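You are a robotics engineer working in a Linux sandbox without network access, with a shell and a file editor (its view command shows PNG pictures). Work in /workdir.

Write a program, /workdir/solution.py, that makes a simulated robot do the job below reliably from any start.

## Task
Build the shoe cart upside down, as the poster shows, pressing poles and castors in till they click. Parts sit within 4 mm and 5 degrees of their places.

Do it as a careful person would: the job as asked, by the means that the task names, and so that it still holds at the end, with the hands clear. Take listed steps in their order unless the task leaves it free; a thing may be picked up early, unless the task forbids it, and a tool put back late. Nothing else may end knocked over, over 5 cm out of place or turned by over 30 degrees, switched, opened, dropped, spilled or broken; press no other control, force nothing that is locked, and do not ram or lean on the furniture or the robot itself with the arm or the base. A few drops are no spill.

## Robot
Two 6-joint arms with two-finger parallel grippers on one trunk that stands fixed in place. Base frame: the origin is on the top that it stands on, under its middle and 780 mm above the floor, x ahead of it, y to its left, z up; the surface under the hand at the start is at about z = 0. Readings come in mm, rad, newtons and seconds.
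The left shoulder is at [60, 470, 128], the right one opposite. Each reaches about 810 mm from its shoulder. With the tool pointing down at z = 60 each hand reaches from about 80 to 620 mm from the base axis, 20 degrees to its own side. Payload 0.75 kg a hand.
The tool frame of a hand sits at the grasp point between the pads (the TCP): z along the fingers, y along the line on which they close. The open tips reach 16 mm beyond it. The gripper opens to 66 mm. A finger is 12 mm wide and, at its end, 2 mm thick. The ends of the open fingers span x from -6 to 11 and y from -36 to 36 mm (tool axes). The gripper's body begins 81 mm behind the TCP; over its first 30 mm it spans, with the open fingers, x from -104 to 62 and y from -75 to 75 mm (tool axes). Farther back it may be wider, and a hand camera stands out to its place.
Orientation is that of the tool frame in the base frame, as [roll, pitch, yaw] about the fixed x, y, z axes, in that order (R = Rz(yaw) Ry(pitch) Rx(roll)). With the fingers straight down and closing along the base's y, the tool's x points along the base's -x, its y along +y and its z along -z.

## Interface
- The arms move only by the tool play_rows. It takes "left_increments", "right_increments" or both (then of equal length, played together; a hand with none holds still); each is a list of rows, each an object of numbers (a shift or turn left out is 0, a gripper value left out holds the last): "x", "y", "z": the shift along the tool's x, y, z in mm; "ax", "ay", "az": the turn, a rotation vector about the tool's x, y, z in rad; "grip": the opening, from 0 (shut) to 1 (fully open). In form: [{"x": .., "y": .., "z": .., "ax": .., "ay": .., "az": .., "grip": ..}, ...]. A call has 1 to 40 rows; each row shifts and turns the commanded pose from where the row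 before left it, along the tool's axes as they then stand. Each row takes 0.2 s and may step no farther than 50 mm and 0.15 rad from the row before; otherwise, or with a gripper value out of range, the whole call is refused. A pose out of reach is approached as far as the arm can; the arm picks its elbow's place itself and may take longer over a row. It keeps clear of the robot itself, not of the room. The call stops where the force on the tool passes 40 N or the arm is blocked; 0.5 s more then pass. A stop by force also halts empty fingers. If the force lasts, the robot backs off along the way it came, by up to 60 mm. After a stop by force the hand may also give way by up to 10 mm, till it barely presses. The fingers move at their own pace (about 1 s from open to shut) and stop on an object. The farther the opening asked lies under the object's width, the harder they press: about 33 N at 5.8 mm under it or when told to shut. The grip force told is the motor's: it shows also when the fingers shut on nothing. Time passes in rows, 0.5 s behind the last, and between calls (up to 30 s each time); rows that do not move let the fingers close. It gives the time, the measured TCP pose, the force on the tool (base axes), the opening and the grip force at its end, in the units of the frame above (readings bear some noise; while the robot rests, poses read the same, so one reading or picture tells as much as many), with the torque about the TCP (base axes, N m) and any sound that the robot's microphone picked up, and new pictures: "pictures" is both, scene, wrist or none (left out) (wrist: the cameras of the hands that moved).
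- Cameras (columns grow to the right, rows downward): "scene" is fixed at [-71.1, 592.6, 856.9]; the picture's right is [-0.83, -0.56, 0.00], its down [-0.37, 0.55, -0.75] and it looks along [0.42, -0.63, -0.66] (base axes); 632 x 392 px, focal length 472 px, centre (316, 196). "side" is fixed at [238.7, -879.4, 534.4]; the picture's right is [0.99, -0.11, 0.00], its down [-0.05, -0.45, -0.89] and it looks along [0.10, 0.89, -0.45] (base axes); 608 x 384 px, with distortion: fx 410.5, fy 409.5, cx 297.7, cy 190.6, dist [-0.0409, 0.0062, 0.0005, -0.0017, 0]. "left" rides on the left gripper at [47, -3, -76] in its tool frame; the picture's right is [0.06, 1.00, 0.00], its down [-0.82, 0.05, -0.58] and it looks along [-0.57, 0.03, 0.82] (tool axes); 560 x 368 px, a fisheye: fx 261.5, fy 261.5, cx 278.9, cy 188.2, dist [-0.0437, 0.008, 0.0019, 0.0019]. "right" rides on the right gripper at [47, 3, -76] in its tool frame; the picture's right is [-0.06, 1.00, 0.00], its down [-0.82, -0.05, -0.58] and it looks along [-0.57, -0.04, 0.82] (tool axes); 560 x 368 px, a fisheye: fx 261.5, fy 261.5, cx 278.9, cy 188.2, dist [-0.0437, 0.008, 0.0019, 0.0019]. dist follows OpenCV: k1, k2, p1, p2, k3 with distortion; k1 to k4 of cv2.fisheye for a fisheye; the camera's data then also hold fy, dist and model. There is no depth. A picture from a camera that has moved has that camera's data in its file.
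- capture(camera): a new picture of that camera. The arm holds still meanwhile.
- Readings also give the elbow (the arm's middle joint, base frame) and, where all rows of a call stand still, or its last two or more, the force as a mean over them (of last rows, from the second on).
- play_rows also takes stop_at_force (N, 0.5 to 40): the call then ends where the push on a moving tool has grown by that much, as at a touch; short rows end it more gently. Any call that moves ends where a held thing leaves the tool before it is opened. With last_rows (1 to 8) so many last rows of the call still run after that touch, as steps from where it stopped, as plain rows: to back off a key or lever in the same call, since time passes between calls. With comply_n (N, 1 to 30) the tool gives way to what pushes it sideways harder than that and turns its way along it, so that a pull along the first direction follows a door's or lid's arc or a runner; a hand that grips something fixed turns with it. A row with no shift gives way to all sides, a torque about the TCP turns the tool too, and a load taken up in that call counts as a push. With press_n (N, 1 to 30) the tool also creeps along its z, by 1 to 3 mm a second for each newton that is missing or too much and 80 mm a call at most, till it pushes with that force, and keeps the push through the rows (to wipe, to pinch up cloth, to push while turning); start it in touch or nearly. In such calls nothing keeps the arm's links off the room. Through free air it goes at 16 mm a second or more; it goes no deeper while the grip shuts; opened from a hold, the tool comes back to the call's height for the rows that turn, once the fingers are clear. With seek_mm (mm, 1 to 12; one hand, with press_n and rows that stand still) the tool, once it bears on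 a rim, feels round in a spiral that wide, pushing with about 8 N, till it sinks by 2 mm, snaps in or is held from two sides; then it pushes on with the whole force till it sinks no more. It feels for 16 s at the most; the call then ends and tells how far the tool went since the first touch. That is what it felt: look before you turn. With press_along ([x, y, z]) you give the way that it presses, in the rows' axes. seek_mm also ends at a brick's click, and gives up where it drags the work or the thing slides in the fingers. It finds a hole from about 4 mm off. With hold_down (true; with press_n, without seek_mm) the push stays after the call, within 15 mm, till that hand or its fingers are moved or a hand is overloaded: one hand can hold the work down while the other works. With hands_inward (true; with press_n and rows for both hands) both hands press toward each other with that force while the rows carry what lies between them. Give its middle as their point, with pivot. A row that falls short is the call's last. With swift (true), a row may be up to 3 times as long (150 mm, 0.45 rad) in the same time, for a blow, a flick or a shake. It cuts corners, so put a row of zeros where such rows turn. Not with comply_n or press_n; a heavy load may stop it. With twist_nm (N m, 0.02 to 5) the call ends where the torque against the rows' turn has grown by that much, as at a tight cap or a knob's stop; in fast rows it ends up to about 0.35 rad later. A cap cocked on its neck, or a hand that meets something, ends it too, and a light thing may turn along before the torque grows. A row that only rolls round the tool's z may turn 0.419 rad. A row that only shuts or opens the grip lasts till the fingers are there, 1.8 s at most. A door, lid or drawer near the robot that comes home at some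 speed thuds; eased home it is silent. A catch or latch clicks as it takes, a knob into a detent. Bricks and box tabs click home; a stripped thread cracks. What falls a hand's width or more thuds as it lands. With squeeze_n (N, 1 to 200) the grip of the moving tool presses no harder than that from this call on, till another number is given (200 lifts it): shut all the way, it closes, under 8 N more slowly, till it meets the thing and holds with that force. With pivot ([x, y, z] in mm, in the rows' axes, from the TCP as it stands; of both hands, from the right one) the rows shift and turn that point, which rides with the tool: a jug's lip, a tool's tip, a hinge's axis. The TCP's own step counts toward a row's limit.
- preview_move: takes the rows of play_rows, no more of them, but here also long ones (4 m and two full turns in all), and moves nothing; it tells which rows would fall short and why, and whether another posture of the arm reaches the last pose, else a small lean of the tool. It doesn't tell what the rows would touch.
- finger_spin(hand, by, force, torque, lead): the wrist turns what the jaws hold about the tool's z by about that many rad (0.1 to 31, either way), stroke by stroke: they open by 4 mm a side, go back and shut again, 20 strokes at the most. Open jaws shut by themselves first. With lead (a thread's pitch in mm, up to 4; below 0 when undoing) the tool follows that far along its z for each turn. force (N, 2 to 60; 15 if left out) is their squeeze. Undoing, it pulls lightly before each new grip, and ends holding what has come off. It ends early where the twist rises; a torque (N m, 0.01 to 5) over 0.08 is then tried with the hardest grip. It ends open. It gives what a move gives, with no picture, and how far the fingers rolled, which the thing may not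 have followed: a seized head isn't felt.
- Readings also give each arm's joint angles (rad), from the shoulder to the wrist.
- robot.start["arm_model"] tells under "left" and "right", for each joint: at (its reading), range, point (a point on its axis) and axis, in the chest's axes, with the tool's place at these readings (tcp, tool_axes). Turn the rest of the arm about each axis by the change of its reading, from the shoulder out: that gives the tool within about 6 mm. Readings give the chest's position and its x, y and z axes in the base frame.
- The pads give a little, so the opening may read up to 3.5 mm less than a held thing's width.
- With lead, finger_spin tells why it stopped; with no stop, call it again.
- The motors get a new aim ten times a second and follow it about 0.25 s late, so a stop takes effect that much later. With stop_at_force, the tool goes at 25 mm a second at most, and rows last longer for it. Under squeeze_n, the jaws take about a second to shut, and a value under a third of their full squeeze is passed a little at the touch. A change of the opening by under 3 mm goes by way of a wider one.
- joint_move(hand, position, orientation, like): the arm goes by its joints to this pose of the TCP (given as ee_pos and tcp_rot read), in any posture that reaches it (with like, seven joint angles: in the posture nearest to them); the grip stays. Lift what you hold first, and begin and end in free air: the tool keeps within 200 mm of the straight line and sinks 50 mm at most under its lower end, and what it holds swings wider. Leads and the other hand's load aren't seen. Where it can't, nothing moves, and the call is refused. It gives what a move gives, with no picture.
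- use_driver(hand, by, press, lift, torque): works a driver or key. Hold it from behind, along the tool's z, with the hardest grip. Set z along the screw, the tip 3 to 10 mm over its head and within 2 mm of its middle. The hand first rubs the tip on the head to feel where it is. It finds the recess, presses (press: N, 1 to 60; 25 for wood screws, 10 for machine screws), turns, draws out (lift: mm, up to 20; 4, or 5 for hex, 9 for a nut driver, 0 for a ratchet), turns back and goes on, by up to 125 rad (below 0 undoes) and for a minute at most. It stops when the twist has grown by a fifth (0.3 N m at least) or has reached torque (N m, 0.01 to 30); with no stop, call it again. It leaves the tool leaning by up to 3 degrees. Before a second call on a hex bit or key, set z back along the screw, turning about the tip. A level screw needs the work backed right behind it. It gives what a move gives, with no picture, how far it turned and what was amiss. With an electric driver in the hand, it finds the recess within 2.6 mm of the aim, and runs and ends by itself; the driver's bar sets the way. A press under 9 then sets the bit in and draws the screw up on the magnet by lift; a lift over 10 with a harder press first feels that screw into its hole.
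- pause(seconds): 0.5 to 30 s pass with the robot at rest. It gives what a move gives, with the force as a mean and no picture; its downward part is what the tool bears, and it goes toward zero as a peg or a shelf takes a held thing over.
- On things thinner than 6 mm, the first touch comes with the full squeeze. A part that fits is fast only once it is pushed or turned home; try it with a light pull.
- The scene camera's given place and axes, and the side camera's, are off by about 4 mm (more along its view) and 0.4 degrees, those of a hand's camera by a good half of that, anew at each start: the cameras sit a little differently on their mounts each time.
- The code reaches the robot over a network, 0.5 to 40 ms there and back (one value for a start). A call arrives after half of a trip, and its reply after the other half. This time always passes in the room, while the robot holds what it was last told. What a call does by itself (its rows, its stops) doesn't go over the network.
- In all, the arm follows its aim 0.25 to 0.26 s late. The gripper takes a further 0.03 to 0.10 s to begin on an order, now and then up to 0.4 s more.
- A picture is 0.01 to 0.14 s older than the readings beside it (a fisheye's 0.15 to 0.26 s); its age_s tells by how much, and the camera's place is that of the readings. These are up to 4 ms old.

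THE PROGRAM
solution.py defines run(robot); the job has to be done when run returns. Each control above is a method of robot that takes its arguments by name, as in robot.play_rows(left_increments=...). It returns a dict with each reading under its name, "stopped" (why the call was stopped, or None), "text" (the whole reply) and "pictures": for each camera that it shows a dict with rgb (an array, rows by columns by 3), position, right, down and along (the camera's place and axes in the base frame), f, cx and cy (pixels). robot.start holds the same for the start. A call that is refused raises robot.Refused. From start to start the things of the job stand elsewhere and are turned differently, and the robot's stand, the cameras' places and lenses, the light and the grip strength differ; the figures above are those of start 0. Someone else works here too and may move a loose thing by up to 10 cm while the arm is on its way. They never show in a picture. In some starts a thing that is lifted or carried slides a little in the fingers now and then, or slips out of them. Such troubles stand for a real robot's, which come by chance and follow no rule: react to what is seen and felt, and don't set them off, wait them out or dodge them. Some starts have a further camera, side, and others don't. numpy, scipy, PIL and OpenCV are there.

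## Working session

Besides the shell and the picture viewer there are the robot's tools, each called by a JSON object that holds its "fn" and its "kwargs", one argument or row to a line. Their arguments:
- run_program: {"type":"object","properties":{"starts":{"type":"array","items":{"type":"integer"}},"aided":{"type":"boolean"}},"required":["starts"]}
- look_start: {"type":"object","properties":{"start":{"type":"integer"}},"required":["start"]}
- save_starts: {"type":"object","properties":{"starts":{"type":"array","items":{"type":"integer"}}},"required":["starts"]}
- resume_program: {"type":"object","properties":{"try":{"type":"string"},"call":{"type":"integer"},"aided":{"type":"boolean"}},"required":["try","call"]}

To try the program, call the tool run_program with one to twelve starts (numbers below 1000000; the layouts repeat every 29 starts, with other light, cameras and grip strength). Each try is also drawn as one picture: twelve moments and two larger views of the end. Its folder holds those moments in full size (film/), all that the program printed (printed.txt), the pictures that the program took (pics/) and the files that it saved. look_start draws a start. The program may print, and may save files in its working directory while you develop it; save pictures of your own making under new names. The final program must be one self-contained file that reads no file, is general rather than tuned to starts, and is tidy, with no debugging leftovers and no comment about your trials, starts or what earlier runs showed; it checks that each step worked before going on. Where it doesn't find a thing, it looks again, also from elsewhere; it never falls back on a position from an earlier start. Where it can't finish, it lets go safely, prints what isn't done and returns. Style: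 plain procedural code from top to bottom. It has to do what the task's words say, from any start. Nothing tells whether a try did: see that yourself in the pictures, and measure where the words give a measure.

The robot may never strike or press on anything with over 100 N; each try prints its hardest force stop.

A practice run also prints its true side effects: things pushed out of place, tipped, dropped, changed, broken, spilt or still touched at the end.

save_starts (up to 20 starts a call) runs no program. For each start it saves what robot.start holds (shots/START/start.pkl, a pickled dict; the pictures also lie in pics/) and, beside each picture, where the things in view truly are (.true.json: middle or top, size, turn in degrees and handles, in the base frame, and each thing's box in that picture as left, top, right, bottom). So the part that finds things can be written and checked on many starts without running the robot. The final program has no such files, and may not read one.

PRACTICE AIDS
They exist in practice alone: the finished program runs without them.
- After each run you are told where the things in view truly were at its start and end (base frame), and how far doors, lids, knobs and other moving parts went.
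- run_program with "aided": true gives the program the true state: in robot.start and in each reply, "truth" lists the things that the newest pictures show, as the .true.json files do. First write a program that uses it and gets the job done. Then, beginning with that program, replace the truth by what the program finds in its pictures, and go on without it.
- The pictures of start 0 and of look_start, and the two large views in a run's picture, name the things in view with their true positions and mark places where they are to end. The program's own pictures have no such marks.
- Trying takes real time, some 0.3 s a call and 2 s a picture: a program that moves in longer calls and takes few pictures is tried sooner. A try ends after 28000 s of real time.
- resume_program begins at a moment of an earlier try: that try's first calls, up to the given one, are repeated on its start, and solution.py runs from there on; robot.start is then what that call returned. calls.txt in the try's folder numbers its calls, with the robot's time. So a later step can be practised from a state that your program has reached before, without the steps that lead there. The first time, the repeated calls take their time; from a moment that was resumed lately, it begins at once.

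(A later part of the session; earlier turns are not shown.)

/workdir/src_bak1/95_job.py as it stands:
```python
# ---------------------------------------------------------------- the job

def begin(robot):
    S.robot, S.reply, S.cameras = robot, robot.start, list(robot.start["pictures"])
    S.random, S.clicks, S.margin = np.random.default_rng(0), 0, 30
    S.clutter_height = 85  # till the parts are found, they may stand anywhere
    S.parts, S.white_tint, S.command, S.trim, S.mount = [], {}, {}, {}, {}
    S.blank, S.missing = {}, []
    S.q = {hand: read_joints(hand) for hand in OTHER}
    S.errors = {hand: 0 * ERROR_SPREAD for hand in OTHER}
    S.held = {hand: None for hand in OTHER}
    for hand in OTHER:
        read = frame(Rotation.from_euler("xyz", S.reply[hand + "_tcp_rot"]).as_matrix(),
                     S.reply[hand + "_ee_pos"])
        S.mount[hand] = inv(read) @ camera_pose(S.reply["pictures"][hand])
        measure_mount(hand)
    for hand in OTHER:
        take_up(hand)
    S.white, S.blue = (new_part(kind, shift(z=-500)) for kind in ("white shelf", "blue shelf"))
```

```bash
cd /workdir && cat src/30_arm.py && cat src/82_pick.py
```

```text
# ---------------------------------------------------------------- the arms' kinematics

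OTHER = {"left": "right", "right": "left"}
SENSE = {"left": -1, "right": 1}
SHOULDER = {"left": shift(60, 470, 128), "right": shift(60, -470, 128)}
UPPER_LENGTH, FOREARM_LENGTH, HAND_LENGTH, ELBOW_OFFSET = 305.94, 300, 199.7, .1974
# The ranges used keep the elbow bent, and the wrist on one side of its singularity.
LOW = np.array([-1.6, -1.5, .48, -2.95, .3, -2.95])
HIGH = np.array([2.4, 1.15, 2.8, 2.95, 2.12, 2.95])
REST = np.array([-.1, -.55, 1.75, 0, 1.75, 0])
BACKLASH = np.array([.25, .14, .13, .22, .15, .5]) * DEG
STIFFNESS = np.array([100, 200, 400, 72, 125, 30])  # N m / rad

# An arm's errors: six joint offsets, the sag of shoulder and elbow, the tool's shift and tilt,
# and the base's shift and tilt.
ERROR_SPREAD = np.array([.02, .008, .008, .04, .04, .04, .01, .01,
                         1.5, 1.5, 3, .003, .003, 4, 4, 3, .003, .003])


def links(hand, q):
    """The frames of the upper arm, the forearm and the tool, for joints as they are read."""
    q, sense = np.moveaxis(q, -1, 0), SENSE[hand]
    upper = SHOULDER[hand] @ rz(sense * q[0]) @ ry(q[1] + ELBOW_OFFSET)
    fore = upper @ shift(z=UPPER_LENGTH) @ ry(q[2] - ELBOW_OFFSET)
    wrist = fore @ shift(z=FOREARM_LENGTH) @ rz(sense * q[3]) @ ry(q[4]) @ rz(sense * q[5])
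    return upper, fore, wrist @ shift(z=HAND_LENGTH)


def read_pose(hand, q):
    return links(hand, q)[2]


def leverage(q):
    """How strongly the arm's weight turns each joint."""
    q = np.moveaxis(q, -1, 0)
    sin, cos = np.sin(q[1] + q[2]), np.cos(q[1] + q[2])
    elbow = sin + .27 * (sin * np.cos(q[4]) + cos * np.sin(q[4]) * np.cos(q[3]))
    return np.stack([0 * sin, elbow + 1.2 * np.sin(q[1] + ELBOW_OFFSET), elbow,
                     sin * np.sin(q[3]) * np.sin(q[4]),
                     sin * np.cos(q[3]) * np.cos(q[4]) + cos * np.sin(q[4]), 0 * sin], -1)


def joint_errors(q, errors):
    return errors[:6] + leverage(q) * [0, .5 * errors[6], .4 * errors[7], .004, -.007, 0]


def end_errors(hand, errors):
    """How the arm's base and its tool lie off their places."""
    base = SHOULDER[hand] @ twist(np.r_[errors[13:], 0]) @ inv(SHOULDER[hand])
    return base, twist(np.r_[errors[8:13], 0])


def true_pose(hand, q, errors=None):
    errors = S.errors[hand] if errors is None else errors
    base, tip = end_errors(hand, errors)
    return base @ read_pose(hand, q + joint_errors(q, errors)) @ tip


def tool(hand):
    return true_pose(hand, S.q[hand])


def posture(hand, T):
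    """The joint readings at which the tool truly is at T, and whether the arm can take them."""
    base, tip = end_errors(hand, S.errors[hand])
    T, sense = inv(base @ SHOULDER[hand]) @ T @ inv(tip), SENSE[hand]
    x, y, z = np.moveaxis(backed(T, HAND_LENGTH)[..., :3, 3], -1, 0)
    a, b, c = UPPER_LENGTH, FOREARM_LENGTH, np.sqrt(x * x + y * y + z * z)
    yaw, lean = np.arctan2(y, x), np.arctan2(np.hypot(x, y), z)
    upper = lean - np.arccos(np.clip((a * a + c * c - b * b) / (2 * a * c), -1, 1))
    fore = lean + np.arccos(np.clip((b * b + c * c - a * a) / (2 * b * c), -1, 1))
    W = ry(-fore) @ rz(-yaw) @ T
    q = np.stack([sense * yaw, upper - ELBOW_OFFSET, fore - upper + ELBOW_OFFSET,
                  sense * np.arctan2(W[..., 1, 2], W[..., 0, 2]),
                  np.arccos(np.clip(W[..., 2, 2], -1, 1)),
                  sense * np.arctan2(W[..., 2, 1], -W[..., 2, 0])], -1)
    q = q - joint_errors(q, S.errors[hand])
    return q, ((q > LOW) & (q < HIGH)).all(-1)


def strain(q):
    """A cost that grows as a posture nears the ends of the joints' ranges."""
    room = np.minimum(q - LOW, HIGH - q) / [.2, .2, .6, .3, .3, .3]
    return (np.clip(1 - room, 0, 1) ** 2).sum(-1)


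def jacobian(hand, q, pose=np.eye(4)):
    """For each joint's turn, the motion of a point that has that pose in the tool's frame."""
    poses = read_pose(hand, q + np.vstack([np.zeros(6), 1e-4 * np.eye(6)])) @ pose
    return (poses[1:, :3, 3] - poses[0, :3, 3]) * 1e4


def bend_under(hand, q, force):
    """How far the joints give to a force on the tool."""
    return jacobian(hand, q) @ force / STIFFNESS / 1000


def lead(hand, q, way):
    """How far the command has to lie beyond the joints for weight and for friction."""
    lever = leverage(q)
    weight = lever * [0, -14.5, 0, 6, -4.8, 0] + [0, 0, -6.5, 0, 0, 0]
    friction = [3.2, 8, 5.7, 3.2, 4, 4.5] + np.abs(lever) * [0, 7, 2.5, 3, 0, 0]
    load = WEIGHT[S.held[hand].kind] if S.held[hand] else 0
    return (weight + way * friction) / 1000 + way * BACKLASH + bend_under(hand, q, [0, 0, load])


# ---------------------------------------------------------------- picking up and handing over

def own_view(hand):
    """A new view whose camera counts as being just where its arm says."""
    return held_still(take(hand)[0])


def registered(view, item):
    """The view with its camera moved so that the thing, where it is known to be, suits the picture."""
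    found = search([held_still(view)], item)
    return with_pose(view, item.pose @ inv(found.poses[0]) @ view.pose), found.scores[0]


def tilt_slack(part, hand):
    """How freely a fit to that hand's view may tilt the part. From its end, a sleeve's tilt does not show."""
    ray = unit(middle_of(part) - (tool(hand) @ S.mount[hand])[:3, 3])
    return .1 if part.kind == "sleeve" and abs(place_of(part)[:3, 2] @ ray) > .8 else 1


def in_fingers(part, slack=1, seen_by=None):
    """A held part, which may have slid or turned between the pads."""
    tilt = .07 * tilt_slack(part, seen_by or part.on)
    return thing([part], tool(part.on), slack * np.array([3, .7, 3, .015, tilt, .015]))


def check_hold(hand):
    """Make sure that the hand still holds its part; else that is lost, somewhere below."""
    part = S.held[hand]
    if opening(hand) < max(part.grip.width - 5, 3):
        lose(part)
        set_fingers(hand, part.grip.width + SPARE)
        raise Trouble(f"the {part.kind} slipped out of the {hand} hand")


def set_free(part, pose):
    """Note that the part is in no hand any more, and where it is now."""
    S.held = {hand: None if held is part else held for hand, held in S.held.items()}
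    part.on, part.pose = "table", pose


def lose(part):
    """Note that the part has to be looked for, beginning where it last was."""
    S.last_seen[part.kind] = middle_of(part)
    set_free(part, place_of(part))
    if part is not S.blue:
        forget(part)


def look_in_hand(part):
    """See how the part sits between the fingers."""
    hand, view = part.on, own_view(part.on)
    check_hold(hand)
    found = search([view], in_fingers(part))
    if found.scores[0] < .5:
        found = max(found, search([view], in_fingers(part, 3), seeds=6), key=lambda f: f.scores[0])
    part.pose = inv(tool(hand)) @ found.places[0]


def shut(hand):
    try:
        set_fingers(hand, 0)
    except Trouble:
        glide(hand, backed(tool(hand), 2), 7)
        set_fingers(hand, 0)


def grasp(hand, part, grip):
    """Shut the fingers and make sure that they hold the part as they should."""
    shut(hand)
    if grip.width == STEM and abs(opening(hand) - STEM) > 3.8:  # on the collar, or past the stem's end
        toward_collar = grip.pose[2, :3]
        T = tool(hand) @ at(-4 * toward_collar if opening(hand) > STEM else 4 * toward_collar + [0, 0, 2])
        set_fingers(hand, STEM + SPARE)
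        glide(hand, [backed(T, 12), T], 7)
        shut(hand)
    if abs(opening(hand) - grip.width) > 3.8:
        set_fingers(hand, grip.width + SPARE)
        withdraw(hand)
        raise Trouble(f"the {hand} hand did not get hold of the {part.kind}")
    S.held[hand], part.on, part.pose, part.grip = part, hand, inv(grip.pose), grip


def withdraw(hand, length=45):
    glide(hand, backed(tool(hand), length), 12)


def open_for(hand, T, width, blocks):
    """Open the fingers for a part of that width, less wide where things stand close."""
    q = reach(hand, np.array([T, backed(T, 25)]))
    wide, narrow = (arm_clearance(hand, q, min(width + spare, 66), blocks).min() for spare in (SPARE, SPARE / 2))
    set_fingers(hand, width + (SPARE if wide > min(narrow - 1, 3) else SPARE / 2))


def approach(hand, grip, locate):
    """Bring the open fingers round a part, led by looks that tell its pose as this arm sees it.
    Gives the tool pose that was aimed at."""
    for back in (40, 32, 32):
        goal = locate() @ grip.pose
        off = norm(apply(inv(tool(hand)), [goal[:3, 3]])[0, :2])
        if back < 40 and off < 3.5:
            break
        settle(hand, backed(goal, back), goal[:3, 2], [(0, 0, 0)], 1.5)
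    glide(hand, goal, 7)
    return goal


def close_in(hand, goal, width, blocks):
    """Where friction has kept the fingers short of their goal, ask for more. Where they may have
    met one of the blocks instead, ease them off it, so that they can shut."""
    short = (inv(tool(hand)) @ goal)[2, 3]
    if short > 1.8:
        free = clearance(balls_at(finger_shape(round(width)), goal), blocks) > 0
        glide(hand, backed(goal, -.6 * min(short, 5)) if free else raised(tool(hand), .3), 7)


def pick(part, hand, grip, aim):
    def locate():
        found = search([own_view(hand)], loose(part, part.pose, 6, .06 * tilt_slack(part, hand)))
        if found.scores[0] < .45:
            lose(part)
            raise Trouble(f"the {part.kind} is not where it was")
        part.pose = found.places[0]
        return part.pose

    part.misses += 1
    rest(OTHER[hand])
    open_for(hand, part.pose @ aim.pose, aim.width, obstacles(but=part))
    travel(hand, reach(hand, backed(part.pose @ aim.pose, 60)))
    close_in(hand, approach(hand, aim, locate), grip.width, obstacles(but=part))
    part.inspected = False
    grasp(hand, part, grip)
    glide(hand, raised(tool(hand), 45), 8)
    look_in_hand(part)


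def meeting(part, grip):
    """Postures for the giver and, a little short of the part, the taker; or None."""
    giver, taker, n = part.on, OTHER[part.on], 8000
    T = frame(Rotation.random(n, S.random).as_matrix(), S.random.uniform((150, -220, 130), (480, 280, 520), (n, 3)))
    G = T @ part.pose @ grip.pose
    given, possible = posture(giver, np.array([T, backed(T, 45)]))
    taken, also = posture(taker, np.array([G, backed(G, 65)]))
    some = np.flatnonzero(possible.all(0) & also.all(0) & (sweep(*given) < 200) & (sweep(*taken) < 250))
    costs = 2 * (strain(given).max(0) + strain(taken).max(0)) + sweep(given[0], S.q[giver]) / 900 + T[:, 2, 3] / 250
    blocks = obstacles(but=part)
    some = some[(arm_clearance(giver, given[:, some], opening(giver), blocks, part, True).min(0) > 25)
                & (arm_clearance(taker, taken[:, some], 66, blocks, None, True).min(0) > 25)]
    for k in some[costs[some].argsort()][:60]:
        bulk = blocks_of(arm_bodies(giver, given[0, k])[:2] + [(PALM, T[k])])
        if arm_clearance(taker, taken[:, k], grip.width + SPARE, bulk).min() > 10:
            return given[0, k], taken[1, k]
    return None


def hand_over(part, costs):
    """Pass the part to the other hand, by the cheapest grip for which the two can meet."""
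    giver, taker, kind = part.on, OTHER[part.on], part.kind
    for i, j in np.c_[np.unravel_index(costs.argsort(None)[:12], costs.shape)]:
        grip = Record(**{**vars(GRIPS[kind][i]), "pose": ALIKE[kind][j] @ GRIPS[kind][i].pose})
        postures = costs[i, j] < np.inf and meeting(part, grip)
        if postures:
            break
    else:
        raise Trouble(f"no way to hand the {kind} over")

    def locate():
        view, item = take(taker)[0], loose(part, place_of(part), 7, .06 * tilt_slack(part, taker))
        found = fit([registered(view, item)[0]], [loose(part, place_of(part), .2, .002)])
        if found.scores[0] < .35:
            raise Trouble(f"the {taker} hand does not see the {kind}")
        return view.pose @ inv(found.cameras[0]) @ found.places[0]

    rest(taker)
    set_fingers(taker, grip.width + SPARE)
    travel(giver, postures[0])
    look_in_hand(part)
    travel(taker, postures[1])
    width = part.grip.width
    close_in(taker, approach(taker, grip, locate), grip.width, [])
    grasp(taker, part, grip)
    S.held[giver] = None
    relax(giver)
    set_fingers(giver, width + SPARE)
    withdraw(giver)
    look_in_hand(part)


def put_down(part):
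    """Set a held small part on a free place of the table, clear of the cart and the shelf's way."""
    hand, kind, n = part.on, part.kind, 40000
    way = S.random.integers(len(RESTING[kind]), size=n)
    lean = S.random.random(n) ** 2 * (8 if kind == "pole" else 80) * DEG
    poses = (at(S.random.uniform((110, -380, 0), (560, 400, 0), (n, 3))) @ rz(S.random.uniform(0, 7, n)) @ rx(lean)
             @ rz(S.random.uniform(0, 7, n)) @ np.array(RESTING[kind])[way] @ S.random.choice(ALIKE[kind], n))
    balls = balls_at(SHAPES[kind], poses)
    poses = raised(poses, 2 - (balls[..., 2] - balls[..., 3]).min(1))
    T = poses @ inv(part.pose)
    q, possible = posture(hand, np.array([T, raised(T, 70), backed(T, 45)]))
    some = np.flatnonzero(possible.all(0) & (T[:, 2, 2] < -.3) & (sweep(q, q[0]).max(0) < 300))
    blocks = obstacles(hand) + (built_cart() if kind in DRUMS else [])
    needed = [moved(S.white.pose, block((-205, 205), (-140, 600 if S.blue.on == "table" else 140), (0, 99)))]
    needed += S.clutter + [block((-999, 50), (-999, 999), (0, 99))]
    free = clearance(balls_at(SHAPES[kind], poses[some]), blocks[1:] + needed, 60)
    costs = 8 * lean[some] + way[some] + strain(q[0, some]) + (60 - free) / 12 + HOPELESS * (free < 20)
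    some, costs = some[costs.argsort()[:1500]], np.sort(costs)[:1500]
    costs += tightness(arm_clearance(hand, q[:, some], opening(hand) + SPARE, blocks).min(0) - 3)
    if costs.min(initial=HOPELESS) >= HOPELESS:
        raise Trouble(f"no place to lay the {kind} down")
    best = some[costs.argmin()]
    travel(hand, q[1, best])
    glide(hand, T[best], 8)
    set_fingers(hand, part.grip.width + SPARE)
    lose(part)
    withdraw(hand)
```

```bash
cd /workdir && grep -nE "not where|> pick sleeve|< survey|inspect|> survey|locate v" runs/034_start42/out.txt | cut -c1-330 | awk '/pick sleeve/{f=1} f' | head -70; for r in runs/03[234]_*; do echo $r $(grep -c "not where it was" $r/out.txt); done
```

```text
51:[75 289s] > pick sleeve@[551. -58.  17.] tilt 1 right w22 [-5.  0. 26.] z[ 0.5  0.  -0.9] cost 0.0 wider 0.0
52:[79 303s]  locate v27 0.58 0.58 [ 1.5  0.2 53.2 -0.1  0.6 -0. ]
53:[82 307s]  locate v28 0.59 0.58 [-1.   0.7 42.  -0.3  0.1  0. ]
62:[91 331s] > survey ['sleeve'] [ 559.1 -374.1   19.4]
63:[94 337s]  > inspect sleeve [ 556.1 -374.    22. ]
65:[100 353s]  < inspect v32 [ 558.5 -374.     4.1] 0.82 1.0
66:[100 353s] < survey v32 ['white shelf@[338.   2.  17.]', 'blue shelf@[341. 265.  17.]', 'pole@[ 337. -278.   28.]', 'pole@[ 338. -318.   29.]', 'pole@[ 337. -358.   31.]', 'pole@[ 336. -398.   29.]', 'rack@[ 341. -338.   28.]', 'castor@[ 560. -197.   32.]', 'castor@[ 213. -178.   64.]', 'castor@[ 195. -125.   18.]', 'castor@[
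67:[100 354s] > inspect castor [ 572.  -199.6   26.5]
68:[106 372s] < inspect v34 [ 531.2 -192.4    5.1] 0.95 0.26
69:[106 372s] > inspect castor [ 224.6 -177.8   58.5]
71:[112 389s] < inspect v36 [ 211.5 -177.1   14.8] 0.84 0.14
73:[116 403s]  locate v37 0.65 0.65 [ 0.7 -2.3 60.7 -0.3 -1.8 -2.7]
74:[119 407s]  locate v38 0.62 0.61 [-1.5  0.6 41.1 -0.3  0.7  0.5]
84:[128 433s] > survey ['castor'] [ 111.3 -307.3   26.4]
85:[131 440s]  > inspect castor [ 216.7 -151.6   32.5]
87:[137 463s]  < inspect v42 None
88:[137 463s]  > inspect castor [ 100.8 -327.6   12.1]
90:[143 479s]  < inspect v44 [ 146.6 -303.    11.9] 0.72 0.16
91:[143 479s] < survey v44 ['white shelf@[338.   2.  17.]', 'blue shelf@[341. 265.  17.]', 'pole@[ 337. -278.   28.]', 'pole@[ 338. -318.   29.]', 'pole@[ 337. -358.   31.]', 'pole@[ 336. -398.   29.]', 'rack@[ 341. -338.   28.]', 'castor@[ 561. -198.   30.]', 'castor@[ 215. -179.   55.]', 'castor@[ 143. -215.   26.]', 'sleeve@[
95:[147 493s]   locate v45 0.79 0.79 [ 0.6  1.6 61.4  0.4  0.2  1.1]
96:[150 498s]   locate v46 0.78 0.78 [ 5.3  1.7 41.3 -0.2 -0.3 -0.1]
97:[154 505s]   locate v47 0.78 0.78 [ 0.3  1.8 32.6 -0.3  0.  -0. ]
118:[190 615s]   locate v53 0.79 0.79 [ 4.2 -2.1 58.5 -0.1  0.1  0.4]
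119:[194 621s]   locate v54 0.78 0.78 [ 1.1  3.5 37.2  0.1  0.1  0.6]
120:[197 626s]   locate v55 0.77 0.77 [ 0.2  0.4 31.  -0.2  0.  -0. ]
143:[234 732s]   locate v63 0.79 0.79 [ 3.6 -2.2 61.5  0.   0.   0.2]
144:[237 738s]   locate v64 0.79 0.79 [-2.1 -0.3 38.6 -0.  -0.4 -0.8]
167:[274 856s]   locate v72 0.78 0.78 [ 3.4 -5.4 57.9  0.4 -0.3  0.4]
168:[278 862s]   locate v73 0.78 0.77 [ 0.9  0.8 37.8 -0.2 -0.1 -1. ]
189:[315 969s]    locate v79 0.63 0.63 [-2.9  0.9 64.1  0.3  0.6  0.4]
190:[319 978s]    locate v80 0.6 0.6 [ 1.3  1.7 38.3 -0.3 -0.5 -0.2]
207:[334 1022s]    locate v82 0.64 0.64 [16.   3.3 63.2  0.  -0.2  1.2]
208:[337 1026s]    locate v83 0.61 0.6 [-8.9 -0.3 37.7 -0.   1.1  0.7]
209:[341 1034s]    locate v84 0.6 0.6 [-0.9  0.6 34.5 -0.2 -0.1 -0.1]
220:[350 1050s]    locate v85 0.65 0.64 [-0.3  4.5 63.7  0.3 -0.2 -0.9]
221:[354 1056s]    locate v86 0.59 0.57 [ 1.1 -3.6 36.3  0.3  0.1  0.6]
222:[358 1063s]    locate v87 0.61 0.61 [ 2.2  1.  31.3  0.1 -0.2  0.2]
231:[369 1115s]   locate v88 0.7 0.7 [-7.6 -7.9 47.1  1.2  0.8  1.3]
232:[373 1120s]   locate v89 0.63 0.63 [10.   1.1 40.5  1.6  0.3  0.8]
233:[376 1124s]   locate v90 0.6 0.59 [-4.6  1.1 35.8 -4.2 -2.6 -0.7]
258:[433 1323s]  > pick sleeve@[ 525. -237.   22.] tilt 1 right w22 [-5.  0. 34.] z[ 0.5  0.  -0.9] cost 0.2 wider 0.0
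259:[439 1339s]   locate v101 0.57 0.57 [ 1.3  2.2 56.6  0.5  0.1  0.1]
260:[443 1346s]   locate v102 0.64 0.63 [ 0.  -1.9 36.6 -0.4  0.3 -0.2]
269:[455 1392s]   locate v105 0.58 0.59 [-1.7  0.9 68.4  2.2  2.   0.2]
270:[459 1402s]   locate v106 0.53 0.55 [-2.1  0.3 35.5 -1.2  4.8  1.1]
291:[490 1496s]  > pick sleeve@[ 295. -230.   30.] tilt 0 right w22 [-8.  0. 23.] z[ 0.8  0.  -0.6] cost 0.0 wider 0.0
293:[496 1511s]   locate v113 0.7 0.7 [ 2.2  0.9 63.   0.6 -0.6 -1. ]
294:[500 1517s]   locate v114 0.67 0.67 [-0.4 -1.1 37.2  0.1  0.1 -0.4]
314:[530 1598s]  > pick sleeve@[ 426. -237.   27.] tilt 0 right w22 [-8.  0. 23.] z[ 0.8  0.  -0.6] cost 0.0 wider 0.0
316:[535 1612s]  ! pick the sleeve is not where it was
317:[535 1612s] ! fit_next the sleeve is not where it was
318:trying again: the sleeve is not where it was
320:[536 1614s]  > survey ['sleeve'] [ 425.6 -237.3   27.1]
321:[539 1620s]   > inspect sleeve [ 451.9 -286.8    5.8]
324:[545 1633s]   < inspect v124 [ 443.1 -295.4   10.3] 0.81 1.0
325:[545 1633s]  < survey v124 ['white shelf@[334.  -6.  17.]', 'blue shelf@[333.  -6. 285.]', 'pole@[503.  90. 162.]', 'pole@[ 497. -112.  162.]', 'pole@[171. 101. 162.]', 'pole@[ 164. -102.  162.]', 'rack@[ 341. -338.   28.]', 'castor@[ 561. -198.   30.]', 'castor@[ 215. -179.   55.]', 'castor@[ 143. -215.   26.]', 'sleeve@[ 4
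326:[545 1633s]  > pick sleeve@[ 443. -296.   27.] tilt 0 right w22 [-8.  0. 23.] z[ 0.8  0.  -0.6] cost 0.0 wider 0.0
328:[549 1644s]   locate v125 0.69 0.68 [-3.3  2.2 62.1 -0.9 -0.4  0.5]
329:[553 1650s]   locate v126 0.66 0.66 [ 4.2  0.7 37.   0.1 -1.6  0.3]
330:[556 1654s]   locate v127 0.72 0.72 [ 0.6 -0.8 31.5  0.4 -0.5  0.1]
350:[585 1726s]  > pick sleeve@[ 558. -374.   21.] tilt 0 right w22 [-5.  0. 26.] z[ 0.5  0.  -0.9] cost 0.0 wider 0.0
352:[592 1743s]   locate v134 0.45 0.45 [-0.2 -6.8 54.2  1.  -1.8 -0.2]
353:[595 1748s]  ! pick the sleeve is not where it was
354:[595 1748s] ! fit_next the sleeve is not where it was
355:trying again: the sleeve is not where it was
357:[596 1750s]  > survey ['sleeve'] [ 562.2 -376.5   21.4]
358:[599 1756s]   > inspect sleeve [ 560.5 -377.5   24.5]
359:[605 1768s]   < inspect v138 [ 560.9 -376.8    5.5] 0.9 1.0
360:[605 1768s]  < survey v138 ['white shelf@[334.  -3.  17.]', 'blue shelf@[333.  -3. 285.]', 'pole@[504.  91. 162.]', 'pole@[ 496. -111.  162.]', 'pole@[172. 105. 162.]', 'pole@[163. -98. 162.]', 'rack@[ 341. -338.   28.]', 'castor@[ 561. -198.   30.]', 'castor@[ 215. -179.   55.]', 'castor@[ 143. -215.   26.]', 'sleeve@[ 495.
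361:[605 1768s]  > pick sleeve@[ 560. -377.   22.] tilt 3 right w22 [-5.  0. 26.] z[ 0.5  0.  -0.9] cost 0.0 wider 0.0
runs/032_start30 0
runs/032_start32 0
runs/032_start33 0
runs/032_start34 0
runs/032_start36 3
runs/032_start39 0
runs/032_start41 0
runs/032_start46 3
runs/033_start37 0
runs/033_start42 9
runs/033_start50 0
runs/033_start51 0
runs/033_start54 0
runs/033_start62 3
runs/034_start29 3
runs/034_start31 0
runs/034_start35 3
runs/034_start42 12
```

```bash
cd /workdir && cat src/95_job.py src/78_survey.py
```

```text
# ---------------------------------------------------------------- the job

def begin(robot):
    S.robot, S.reply = robot, robot.start
    S.fixed_cameras = [camera for camera in ("scene", "side") if camera in robot.start["pictures"]]
    S.random, S.clicks, S.margin = np.random.default_rng(0), 0, 30
    S.clutter_height = 85  # till the parts are found, they may stand anywhere
    S.parts, S.white_tint, S.command, S.trim, S.mount = [], {}, {}, {}, {}
    S.lenses, S.last_seen = robot.start["pictures"], {}
    S.q = {hand: read_joints(hand) for hand in OTHER}
    S.errors = {hand: 0 * ERROR_SPREAD for hand in OTHER}
    S.held = {hand: None for hand in OTHER}
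    for hand in OTHER:
        read = frame(Rotation.from_euler("xyz", S.reply[hand + "_tcp_rot"]).as_matrix(),
                     S.reply[hand + "_ee_pos"])
        S.mount[hand] = inv(read) @ camera_pose(S.reply["pictures"][hand])
        measure_mount(hand)
    for hand in OTHER:
        take_up(hand)
    S.white, S.blue = (new_part(kind, shift(z=-500)) for kind in ("white shelf", "blue shelf"))
    view = make_view("scene", robot.start["pictures"]["scene"])
    guess_white(view)
    note_room([view], 0, 20)


def recover():
    """After a trouble, note what has slipped out of the hands, and lift them clear."""
    call("pause", seconds=1)
    for hand in OTHER:
        try:
            if S.held[hand]:
                check_hold(hand)
        except Trouble as trouble:
            print(trouble)


def persist(attempts, step, *arguments):
    """Try a step till it works."""
    for _ in range(attempts):
        try:
            return step(*arguments)
        except Trouble as trouble:
            print("trying again:", trouble)
            recover()
    raise Stuck(f"{step.__name__} did not work in {attempts} attempts")


def find_parts(kind):
    """Make sure that the parts of a kind that are still to be fitted are known well enough to pick."""
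    for _ in range(3):
        if len(of_kind(kind)) < 4:
            survey([kind], S.last_seen.pop(kind, None))
        for part in [p for p in of_kind(kind, "table") if kind == "castor" and not p.inspected]:
            found = inspect(part)
            if found:
                part.pose, part.inspected = found.places[0], True
            if not (found and is_free(part)):
                lose(part)
        if kind not in S.last_seen and of_kind(kind, "table"):
            return
    if not of_kind(kind, "table"):
        raise Stuck(f"no {kind} is found")


def empty_hands():
    for part in list(filter(None, S.held.values())):
        set_shelf_down() if part is S.blue else put_down(part)


def make_room(kind):
    """Lay parts elsewhere that the cart would put out of reach, even if it creeps a little."""
    cart = built_cart() + [moved(shift(x=10), one) for one in built_cart()]

    def ease(part, more_blocks=()):
        return min(picking_ways(hand, part, more_blocks).costs.min() for hand in OTHER)

    for _ in range(4):
        empty_hands()
        find_parts(kind)
        awkward = [p for p in of_kind(kind) if ease(p, cart) > 5 and ease(p, cart) > ease(p) + 2.5]
        if not awkward:
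            return
        pick(*best_pick(awkward, [{hand: np.zeros(len(GRIPS[kind])) for hand in OTHER}] * len(awkward)))
    empty_hands()


def open_corners(kind):
    """The far corners come first, as parts at the near ones would be in the way."""
    return [corner for corner in range(4) if corner not in [p.corner for p in of_kind(kind, "cart")]]


def fit_next(kind):
    """Fit a part of that kind at the first of the corners that are still open. One that keeps
    failing is handed over for a new grip, and at last laid down to be picked up anew."""
    if S.last_seen.pop("white shelf", None) is not None:
        find_again(S.white)
    held, corners = S.held["left"] or S.held["right"], open_corners(kind)
    onwards = [finishing_costs(kind, corner) for corner in corners]
    if held:
        held.misses += 1
        if held.misses % 5 and held.kind == kind:
            look_in_hand(held)
            return deliver(held, corners[0], onwards[0], held.misses % 5 == 3)
    empty_hands()
    find_parts(kind)
    part, *way = best_pick(of_kind(kind, "table"), onwards)
    pick(part, *way)
    deliver(part, corners[0], onwards[0], False)


def missing():
    """The kinds of part that are not all on the cart yet, in the poster's order."""
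    return [kind for kind in SEAT if (S.blue.on != "cart" if kind == "blue shelf" else open_corners(kind))]


def build_on():
    kind = missing()[0]
    fit_blue_shelf() if kind == "blue shelf" else fit_next(kind)


def get_bearings():
    S.errors = {hand: 0 * ERROR_SPREAD for hand in OTHER}
    find_shelves()
    calibrate()


def prepare():
    persist(5, get_bearings)
    persist(3, survey, ("pole", "castor", "sleeve"))
    S.clutter_height = 45


def run(robot):
    begin(robot)
    try:
        prepare()
        persist(3, uncover_white)
        for kind in DRUMS:
            persist(5, make_room, kind)
        for _ in range(20):
            if missing():
                persist(9, build_on)
    except Stuck as reason:
        print("giving up:", reason)
    for step, *arguments in ([empty_hands], [rest, "left"], [rest, "right"]):
        try:
            persist(2, step, *arguments)
        except Stuck as reason:
            print(reason)
    print("not fitted yet: " + ", ".join(missing()) if missing() else "the cart is built")
# ---------------------------------------------------------------- searching the table

# Where the hands look for parts: beside the shelves first, then over the rest of the table.
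FIRST_LOOKS = [(190, -100), (400, -100), (610, -100), (610, -310), (400, -310), (190, -310)]
MORE_LOOKS = [(330, -250), (500, -200), (550, -500), (330, -500), (610, 110), (400, 110), (170, 110),
              (200, 310), (400, 310), (600, 300)]
TOP_DECK = 288  # the height of the fitted blue shelf's deck


def of_kind(kind, on=None):
    return [part for part in S.parts if part.kind == kind and on in (None, part.on)]


def forget(part):
    S.parts = [p for p in S.parts if p is not part]


def best_views(views, point):
    """Up to three views that show what is round the point well."""
    def quality(view):
        local = apply(inv(view.pose), point + grid(*[(-18, 18)] * 3))
        return sample(open_area(view), project(view.lens, local)).mean() ** 2 / norm(local.mean(0))

    return sorted((v for v in views if quality(v) > .001), key=quality, reverse=True)[:3]


def close_look(point, eyes=()):
    """A view from near by, with whichever hand is free and gets there."""
    hands = sorted(OTHER, key=lambda hand: norm(SHOULDER[hand][:3, 3] - point))
    views = (look_at(hand, point, 150, (40, 90), eyes) for hand in hands if not S.held[hand])
    return next((view for view in views if view), None)


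def known_blocks(but=None):
    bodies = [body(p) for p in S.parts if p.kind != "rack" and p is not but]
    return blocks_of(FIXTURES + bodies) + S.furniture[:1]


def inspect(part):
    """Look at a small part from several sides till its pose is sure. Gives the fit, or None."""
    point, views, found = (part.pose @ DRUMS[part.kind][1])[:3, 3], [], None
    for _ in range(4):
        view = close_look(point, [v.pose[:3, 3] for v in views])
        views += [view] if view else []
        if len(views) >= 2 or (views and not view):
            near = [T[:3, 3] for T in spots(part.kind, views, 3, known_blocks(part), TOP_DECK * (point[2] > 200))
                    if 8 < norm(T[:3, 3] - point) < 50]
            found = max((recognise(part, p, views) for p in [point] + near[:1]), key=lambda f: f.merit)
            if found.merit < .45 or (found.merit > .65 and found.lead > .04) or not view:
                break
    return found if found and found.merit > .55 else None


def is_free(part):
    """Whether the part's middle lies outside all other things that are known."""
    return clearance(np.r_[middle_of(part), 0][None], known_blocks(part)) > 4


def is_double(part, views):
    """Whether all the views show a known part of the same kind just where they show this one."""
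    twins, points = [body(p) for p in of_kind(part.kind)], balls_at(*body(part))[:, :3]
    return all(hidden(twins, view.pose[:3, 3], 2 * points - view.pose[:3, 3]).mean() > .5
               for view in best_views(views, middle_of(part)))


def add_found(kind, views, ruled_out):
    """Note the parts of a kind that the views show and that are not known yet. Places that turn
    out to be empty are ruled out."""
    part, finds = Record(kind=kind, on="table", pose=np.eye(4)), []
    for floor in (0, TOP_DECK) if S.blue.on == "cart" else (0,):
        for spot in spots(kind, views, 7 - len(of_kind(kind)), known_blocks() + S.furniture + ruled_out, floor):
            near = best_views(views, spot[:3, 3])
            if near:
                found = find_pole(part, spot, views) if kind == "pole" else recognise(part, spot[:3, 3], near)
                finds.append((spot, found))
    for spot, found in sorted(finds, key=lambda find: -find[1].merit):
        part.pose = found.places[0]
        likely = found.merit > .65 and not is_double(part, views) if kind == "pole" else found.merit > .42
        if len(of_kind(kind)) < 4 and likely and is_free(part):
            doubtful = kind != "pole" and (found.merit < .7 or len(found.views) < 2)
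            found = inspect(part) if doubtful else found
            part.pose = found.places[0] if found else part.pose
            if found and is_free(part):
                new_part(kind, part.pose).inspected = doubtful
            else:
                ruled_out.append(moved(spot, rod(15, (-40, 40))))


def add_rack(views):
    poles = np.array([p.pose @ shift(z=154) for p in of_kind("pole", "table")])
    x, y, _ = np.median(poles[:, :3, 2], 0)
    rack = new_part("rack", at(np.r_[np.median(poles[:, :2, 3], 0), 28]) @ rz(np.arctan2(y, x)))
    found = search(views, thing([rack], rack.pose, (4, 3, .5, .001, .001, .01)))
    if found.scores[0] > .25:
        rack.pose = found.places[0]


def survey(kinds, near=None):
    """Search till four parts of each kind are known, beginning near the given point."""
    looks, views = [np.array([x, y, 15.]) for x, y in FIRST_LOOKS + MORE_LOOKS], []
    ruled_out = {kind: [] for kind in kinds}
    if near is not None:
        looks.sort(key=lambda point: norm(point[:2] - near[:2]))
        looks.insert(0, np.r_[near[:2], 15])
    if S.blue.on == "cart":
        looks[1:1] = apply(S.white.pose, grid((100, -100), (-65, 65), [TOP_DECK + 10]))
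    for k, point in enumerate(looks):
        hand = "left" if point[1] > 60 else "right"
        if not S.held[OTHER[hand]]:
            rest(OTHER[hand])
        distance, lowest = (250, 50) if point[2] < TOP_DECK else (170, 35)
        view = look_at(hand, point, distance, (lowest, 90), show=point + .4 * distance * grid(*[(-1, 0, 1)] * 2, [0]))
        views += [view] if view else []
        if view and (near is not None or k + 1 >= len(FIRST_LOOKS)):
            for kind in [kind for kind in kinds if len(of_kind(kind)) < 4]:
                add_found(kind, views, ruled_out[kind])
                for one in views:
                    one.fields.clear()
                if len(of_kind("pole", "table")) == 4 and not of_kind("rack"):
                    add_rack(views)
            if all(len(of_kind(kind)) == 4 for kind in kinds):
                break
```

```bash
cd /workdir && sed -n 361,400p runs/034_start42/out.txt | cut -c1-200; cat t50.py; python t50.py 034_start42 134 135 139 140
```

```text
[605 1768s]  > pick sleeve@[ 560. -377.   22.] tilt 3 right w22 [-5.  0. 26.] z[ 0.5  0.  -0.9] cost 0.0 wider 0.0
[609 1778s]   locate v139 0.47 0.47 [ 0.4 -0.3 61.  -1.5 -0.9  1.1]
[612 1783s]  ! pick the sleeve is not where it was
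[612 1783s] ! fit_next the sleeve is not where it was
trying again: the sleeve is not where it was
[613 1785s] > fit_next sleeve [3]
[613 1785s]  > survey ['sleeve'] [ 561.5 -376.7   21.5]
[616 1791s]   > inspect sleeve [ 563.7 -374.2   22.5]
[622 1807s]   < inspect v143 [ 561.7 -376.7    3.8] 0.85 1.0
[622 1807s]  < survey v143 ['white shelf@[334.  -3.  17.]', 'blue shelf@[333.  -3. 285.]', 'pole@[504.  91. 162.]', 'pole@[ 496. -111.  162.]', 'pole@[172. 105. 162.]', 'pole@[163. -98. 162.]', 'rack@
[622 1807s]  > pick sleeve@[ 561. -377.   21.] tilt 1 right w22 [-5.  0. 26.] z[ 0.5  0.  -0.9] cost 0.0 wider 0.0
[624 1814s]   RESIDUAL right 7.27
[626 1816s]   locate v144 0.48 0.48 [ 3.9  1.5 58.9  0.2 -1.3  0.8]
[629 1822s]   locate v145 0.45 0.45 [ 4.6  0.2 35.6 -0.5 -3.7  0.3]
[632 1827s]  ! pick the sleeve is not where it was
[632 1827s] ! fit_next the sleeve is not where it was
trying again: the sleeve is not where it was
[633 1829s] > fit_next sleeve [3]
[633 1829s]  > survey ['sleeve'] [ 562.5 -380.5   21.6]
[636 1838s]   > inspect sleeve [ 559.5 -374.4   20.2]
[642 1852s]   < inspect v149 [ 560.2 -373.3    4.5] 0.83 1.0
[642 1852s]  < survey v149 ['white shelf@[334.  -3.  17.]', 'blue shelf@[333.  -3. 285.]', 'pole@[504.  91. 162.]', 'pole@[ 496. -111.  162.]', 'pole@[172. 105. 162.]', 'pole@[163. -98. 162.]', 'rack@
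[642 1853s]  > pick sleeve@[ 560. -373.   21.] tilt 1 right w22 [-5.  0. 26.] z[ 0.5  0.  -0.9] cost 0.0 wider 0.0
[646 1865s]   locate v150 0.63 0.63 [ 2.8 -1.8 59.5  2.2 -2.7 -1. ]
[649 1871s]   locate v151 0.59 0.56 [ 0.1  1.6 37.8 -0.7  1.4  0.2]
[650 1873s]   arrived [-0.8 -0.8  0.5  0.  -0.  -0.2]
[650 1873s]   closed in [-0.8 -0.8  0.5  0.  -0.  -0.2]
[651 1874s]    shut right 21.7
[651 1874s]   < grasp right 21.7 | true [557.0, -368.0, 17.0] y-64 t0 mine [ 557.9 -370.6   19. ]
[654 1882s]   < look_in_hand v152 0.51 [ 0.7  0.4  1.2 -1.1  1.2  0.3] gap 21.7
[654 1882s]  < pick gap 21.7
[654 1882s]  > insert sleeve right 3 w22 [-5.  0. 24.] z[ 0.5  0.  -0.9]
[660 1913s]   < sight v154 off [ 0.  -5.3 35.1] tilt [-0.1 -0.4] local [-0.9  3.3 -2.5] doubt 0.12 sc [0.67, 0.47] | true [159.0, -96.0, 368.0] y23 t3 mine [162.2 -99.9 365.4]
[662 1922s]   < poise off [0.1 0.9 7.3] tilt [-0.1 -0.2]
[665 1929s]   < sight v156 off [4.5 1.5 6.9] tilt [4.3 0.4] local [-3.9  3.1 -4.3] doubt 0.38 sc [0.49, 0.54] | true [163.0, -90.0, 338.0] y22 t3 mine [165.3 -93.3 335.5]
[669 1947s]   < poise off [-0.4 -0.4  8.3] tilt [0.  0.2]
[672 1953s]   < sight v158 off [-1.9 -0.4  7.9] tilt [0.5 0.5] local [-2.2  2.7 -4.7] doubt 0.19 sc [0.6, 0.52] | true [156.0, -92.0, 339.0] y22 t2 mine [159.3 -95.2 336.1]
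[674 1960s]   < poise off [ 0.2 -1.   8.5] tilt [ 0.2 -0. ]
[682 1984s]   < press height 2.04 [ 0.  -0.3] F [-0.2 -1.4 -3. ] 11.3/4 9.9/6 5.5/3 3.5/3 2.0/4 1.4/8 2.0/6 2.0/-3
[684 1987s]   rss 374
import sys,pickle,numpy as np,cv2
run=sys.argv[1];ims=[]
for n in sys.argv[2:]:
    d=pickle.load(open(f'runs/{run}/views/{int(n):03d}.pkl','rb'));im=np.ascontiguousarray(d['lens']['rgb'][:368,:560]).copy()
    cv2.putText(im,f"{n} {d['camera']} c{d['call']}",(5,18),0,.6,(255,255,0),2);ims.append(im)
while len(ims)%3: ims.append(0*ims[0])
cv2.imwrite('v/a.png',np.vstack([np.hstack(ims[i:i+3]) for i in range(0,len(ims),3)])[...,::-1])
```

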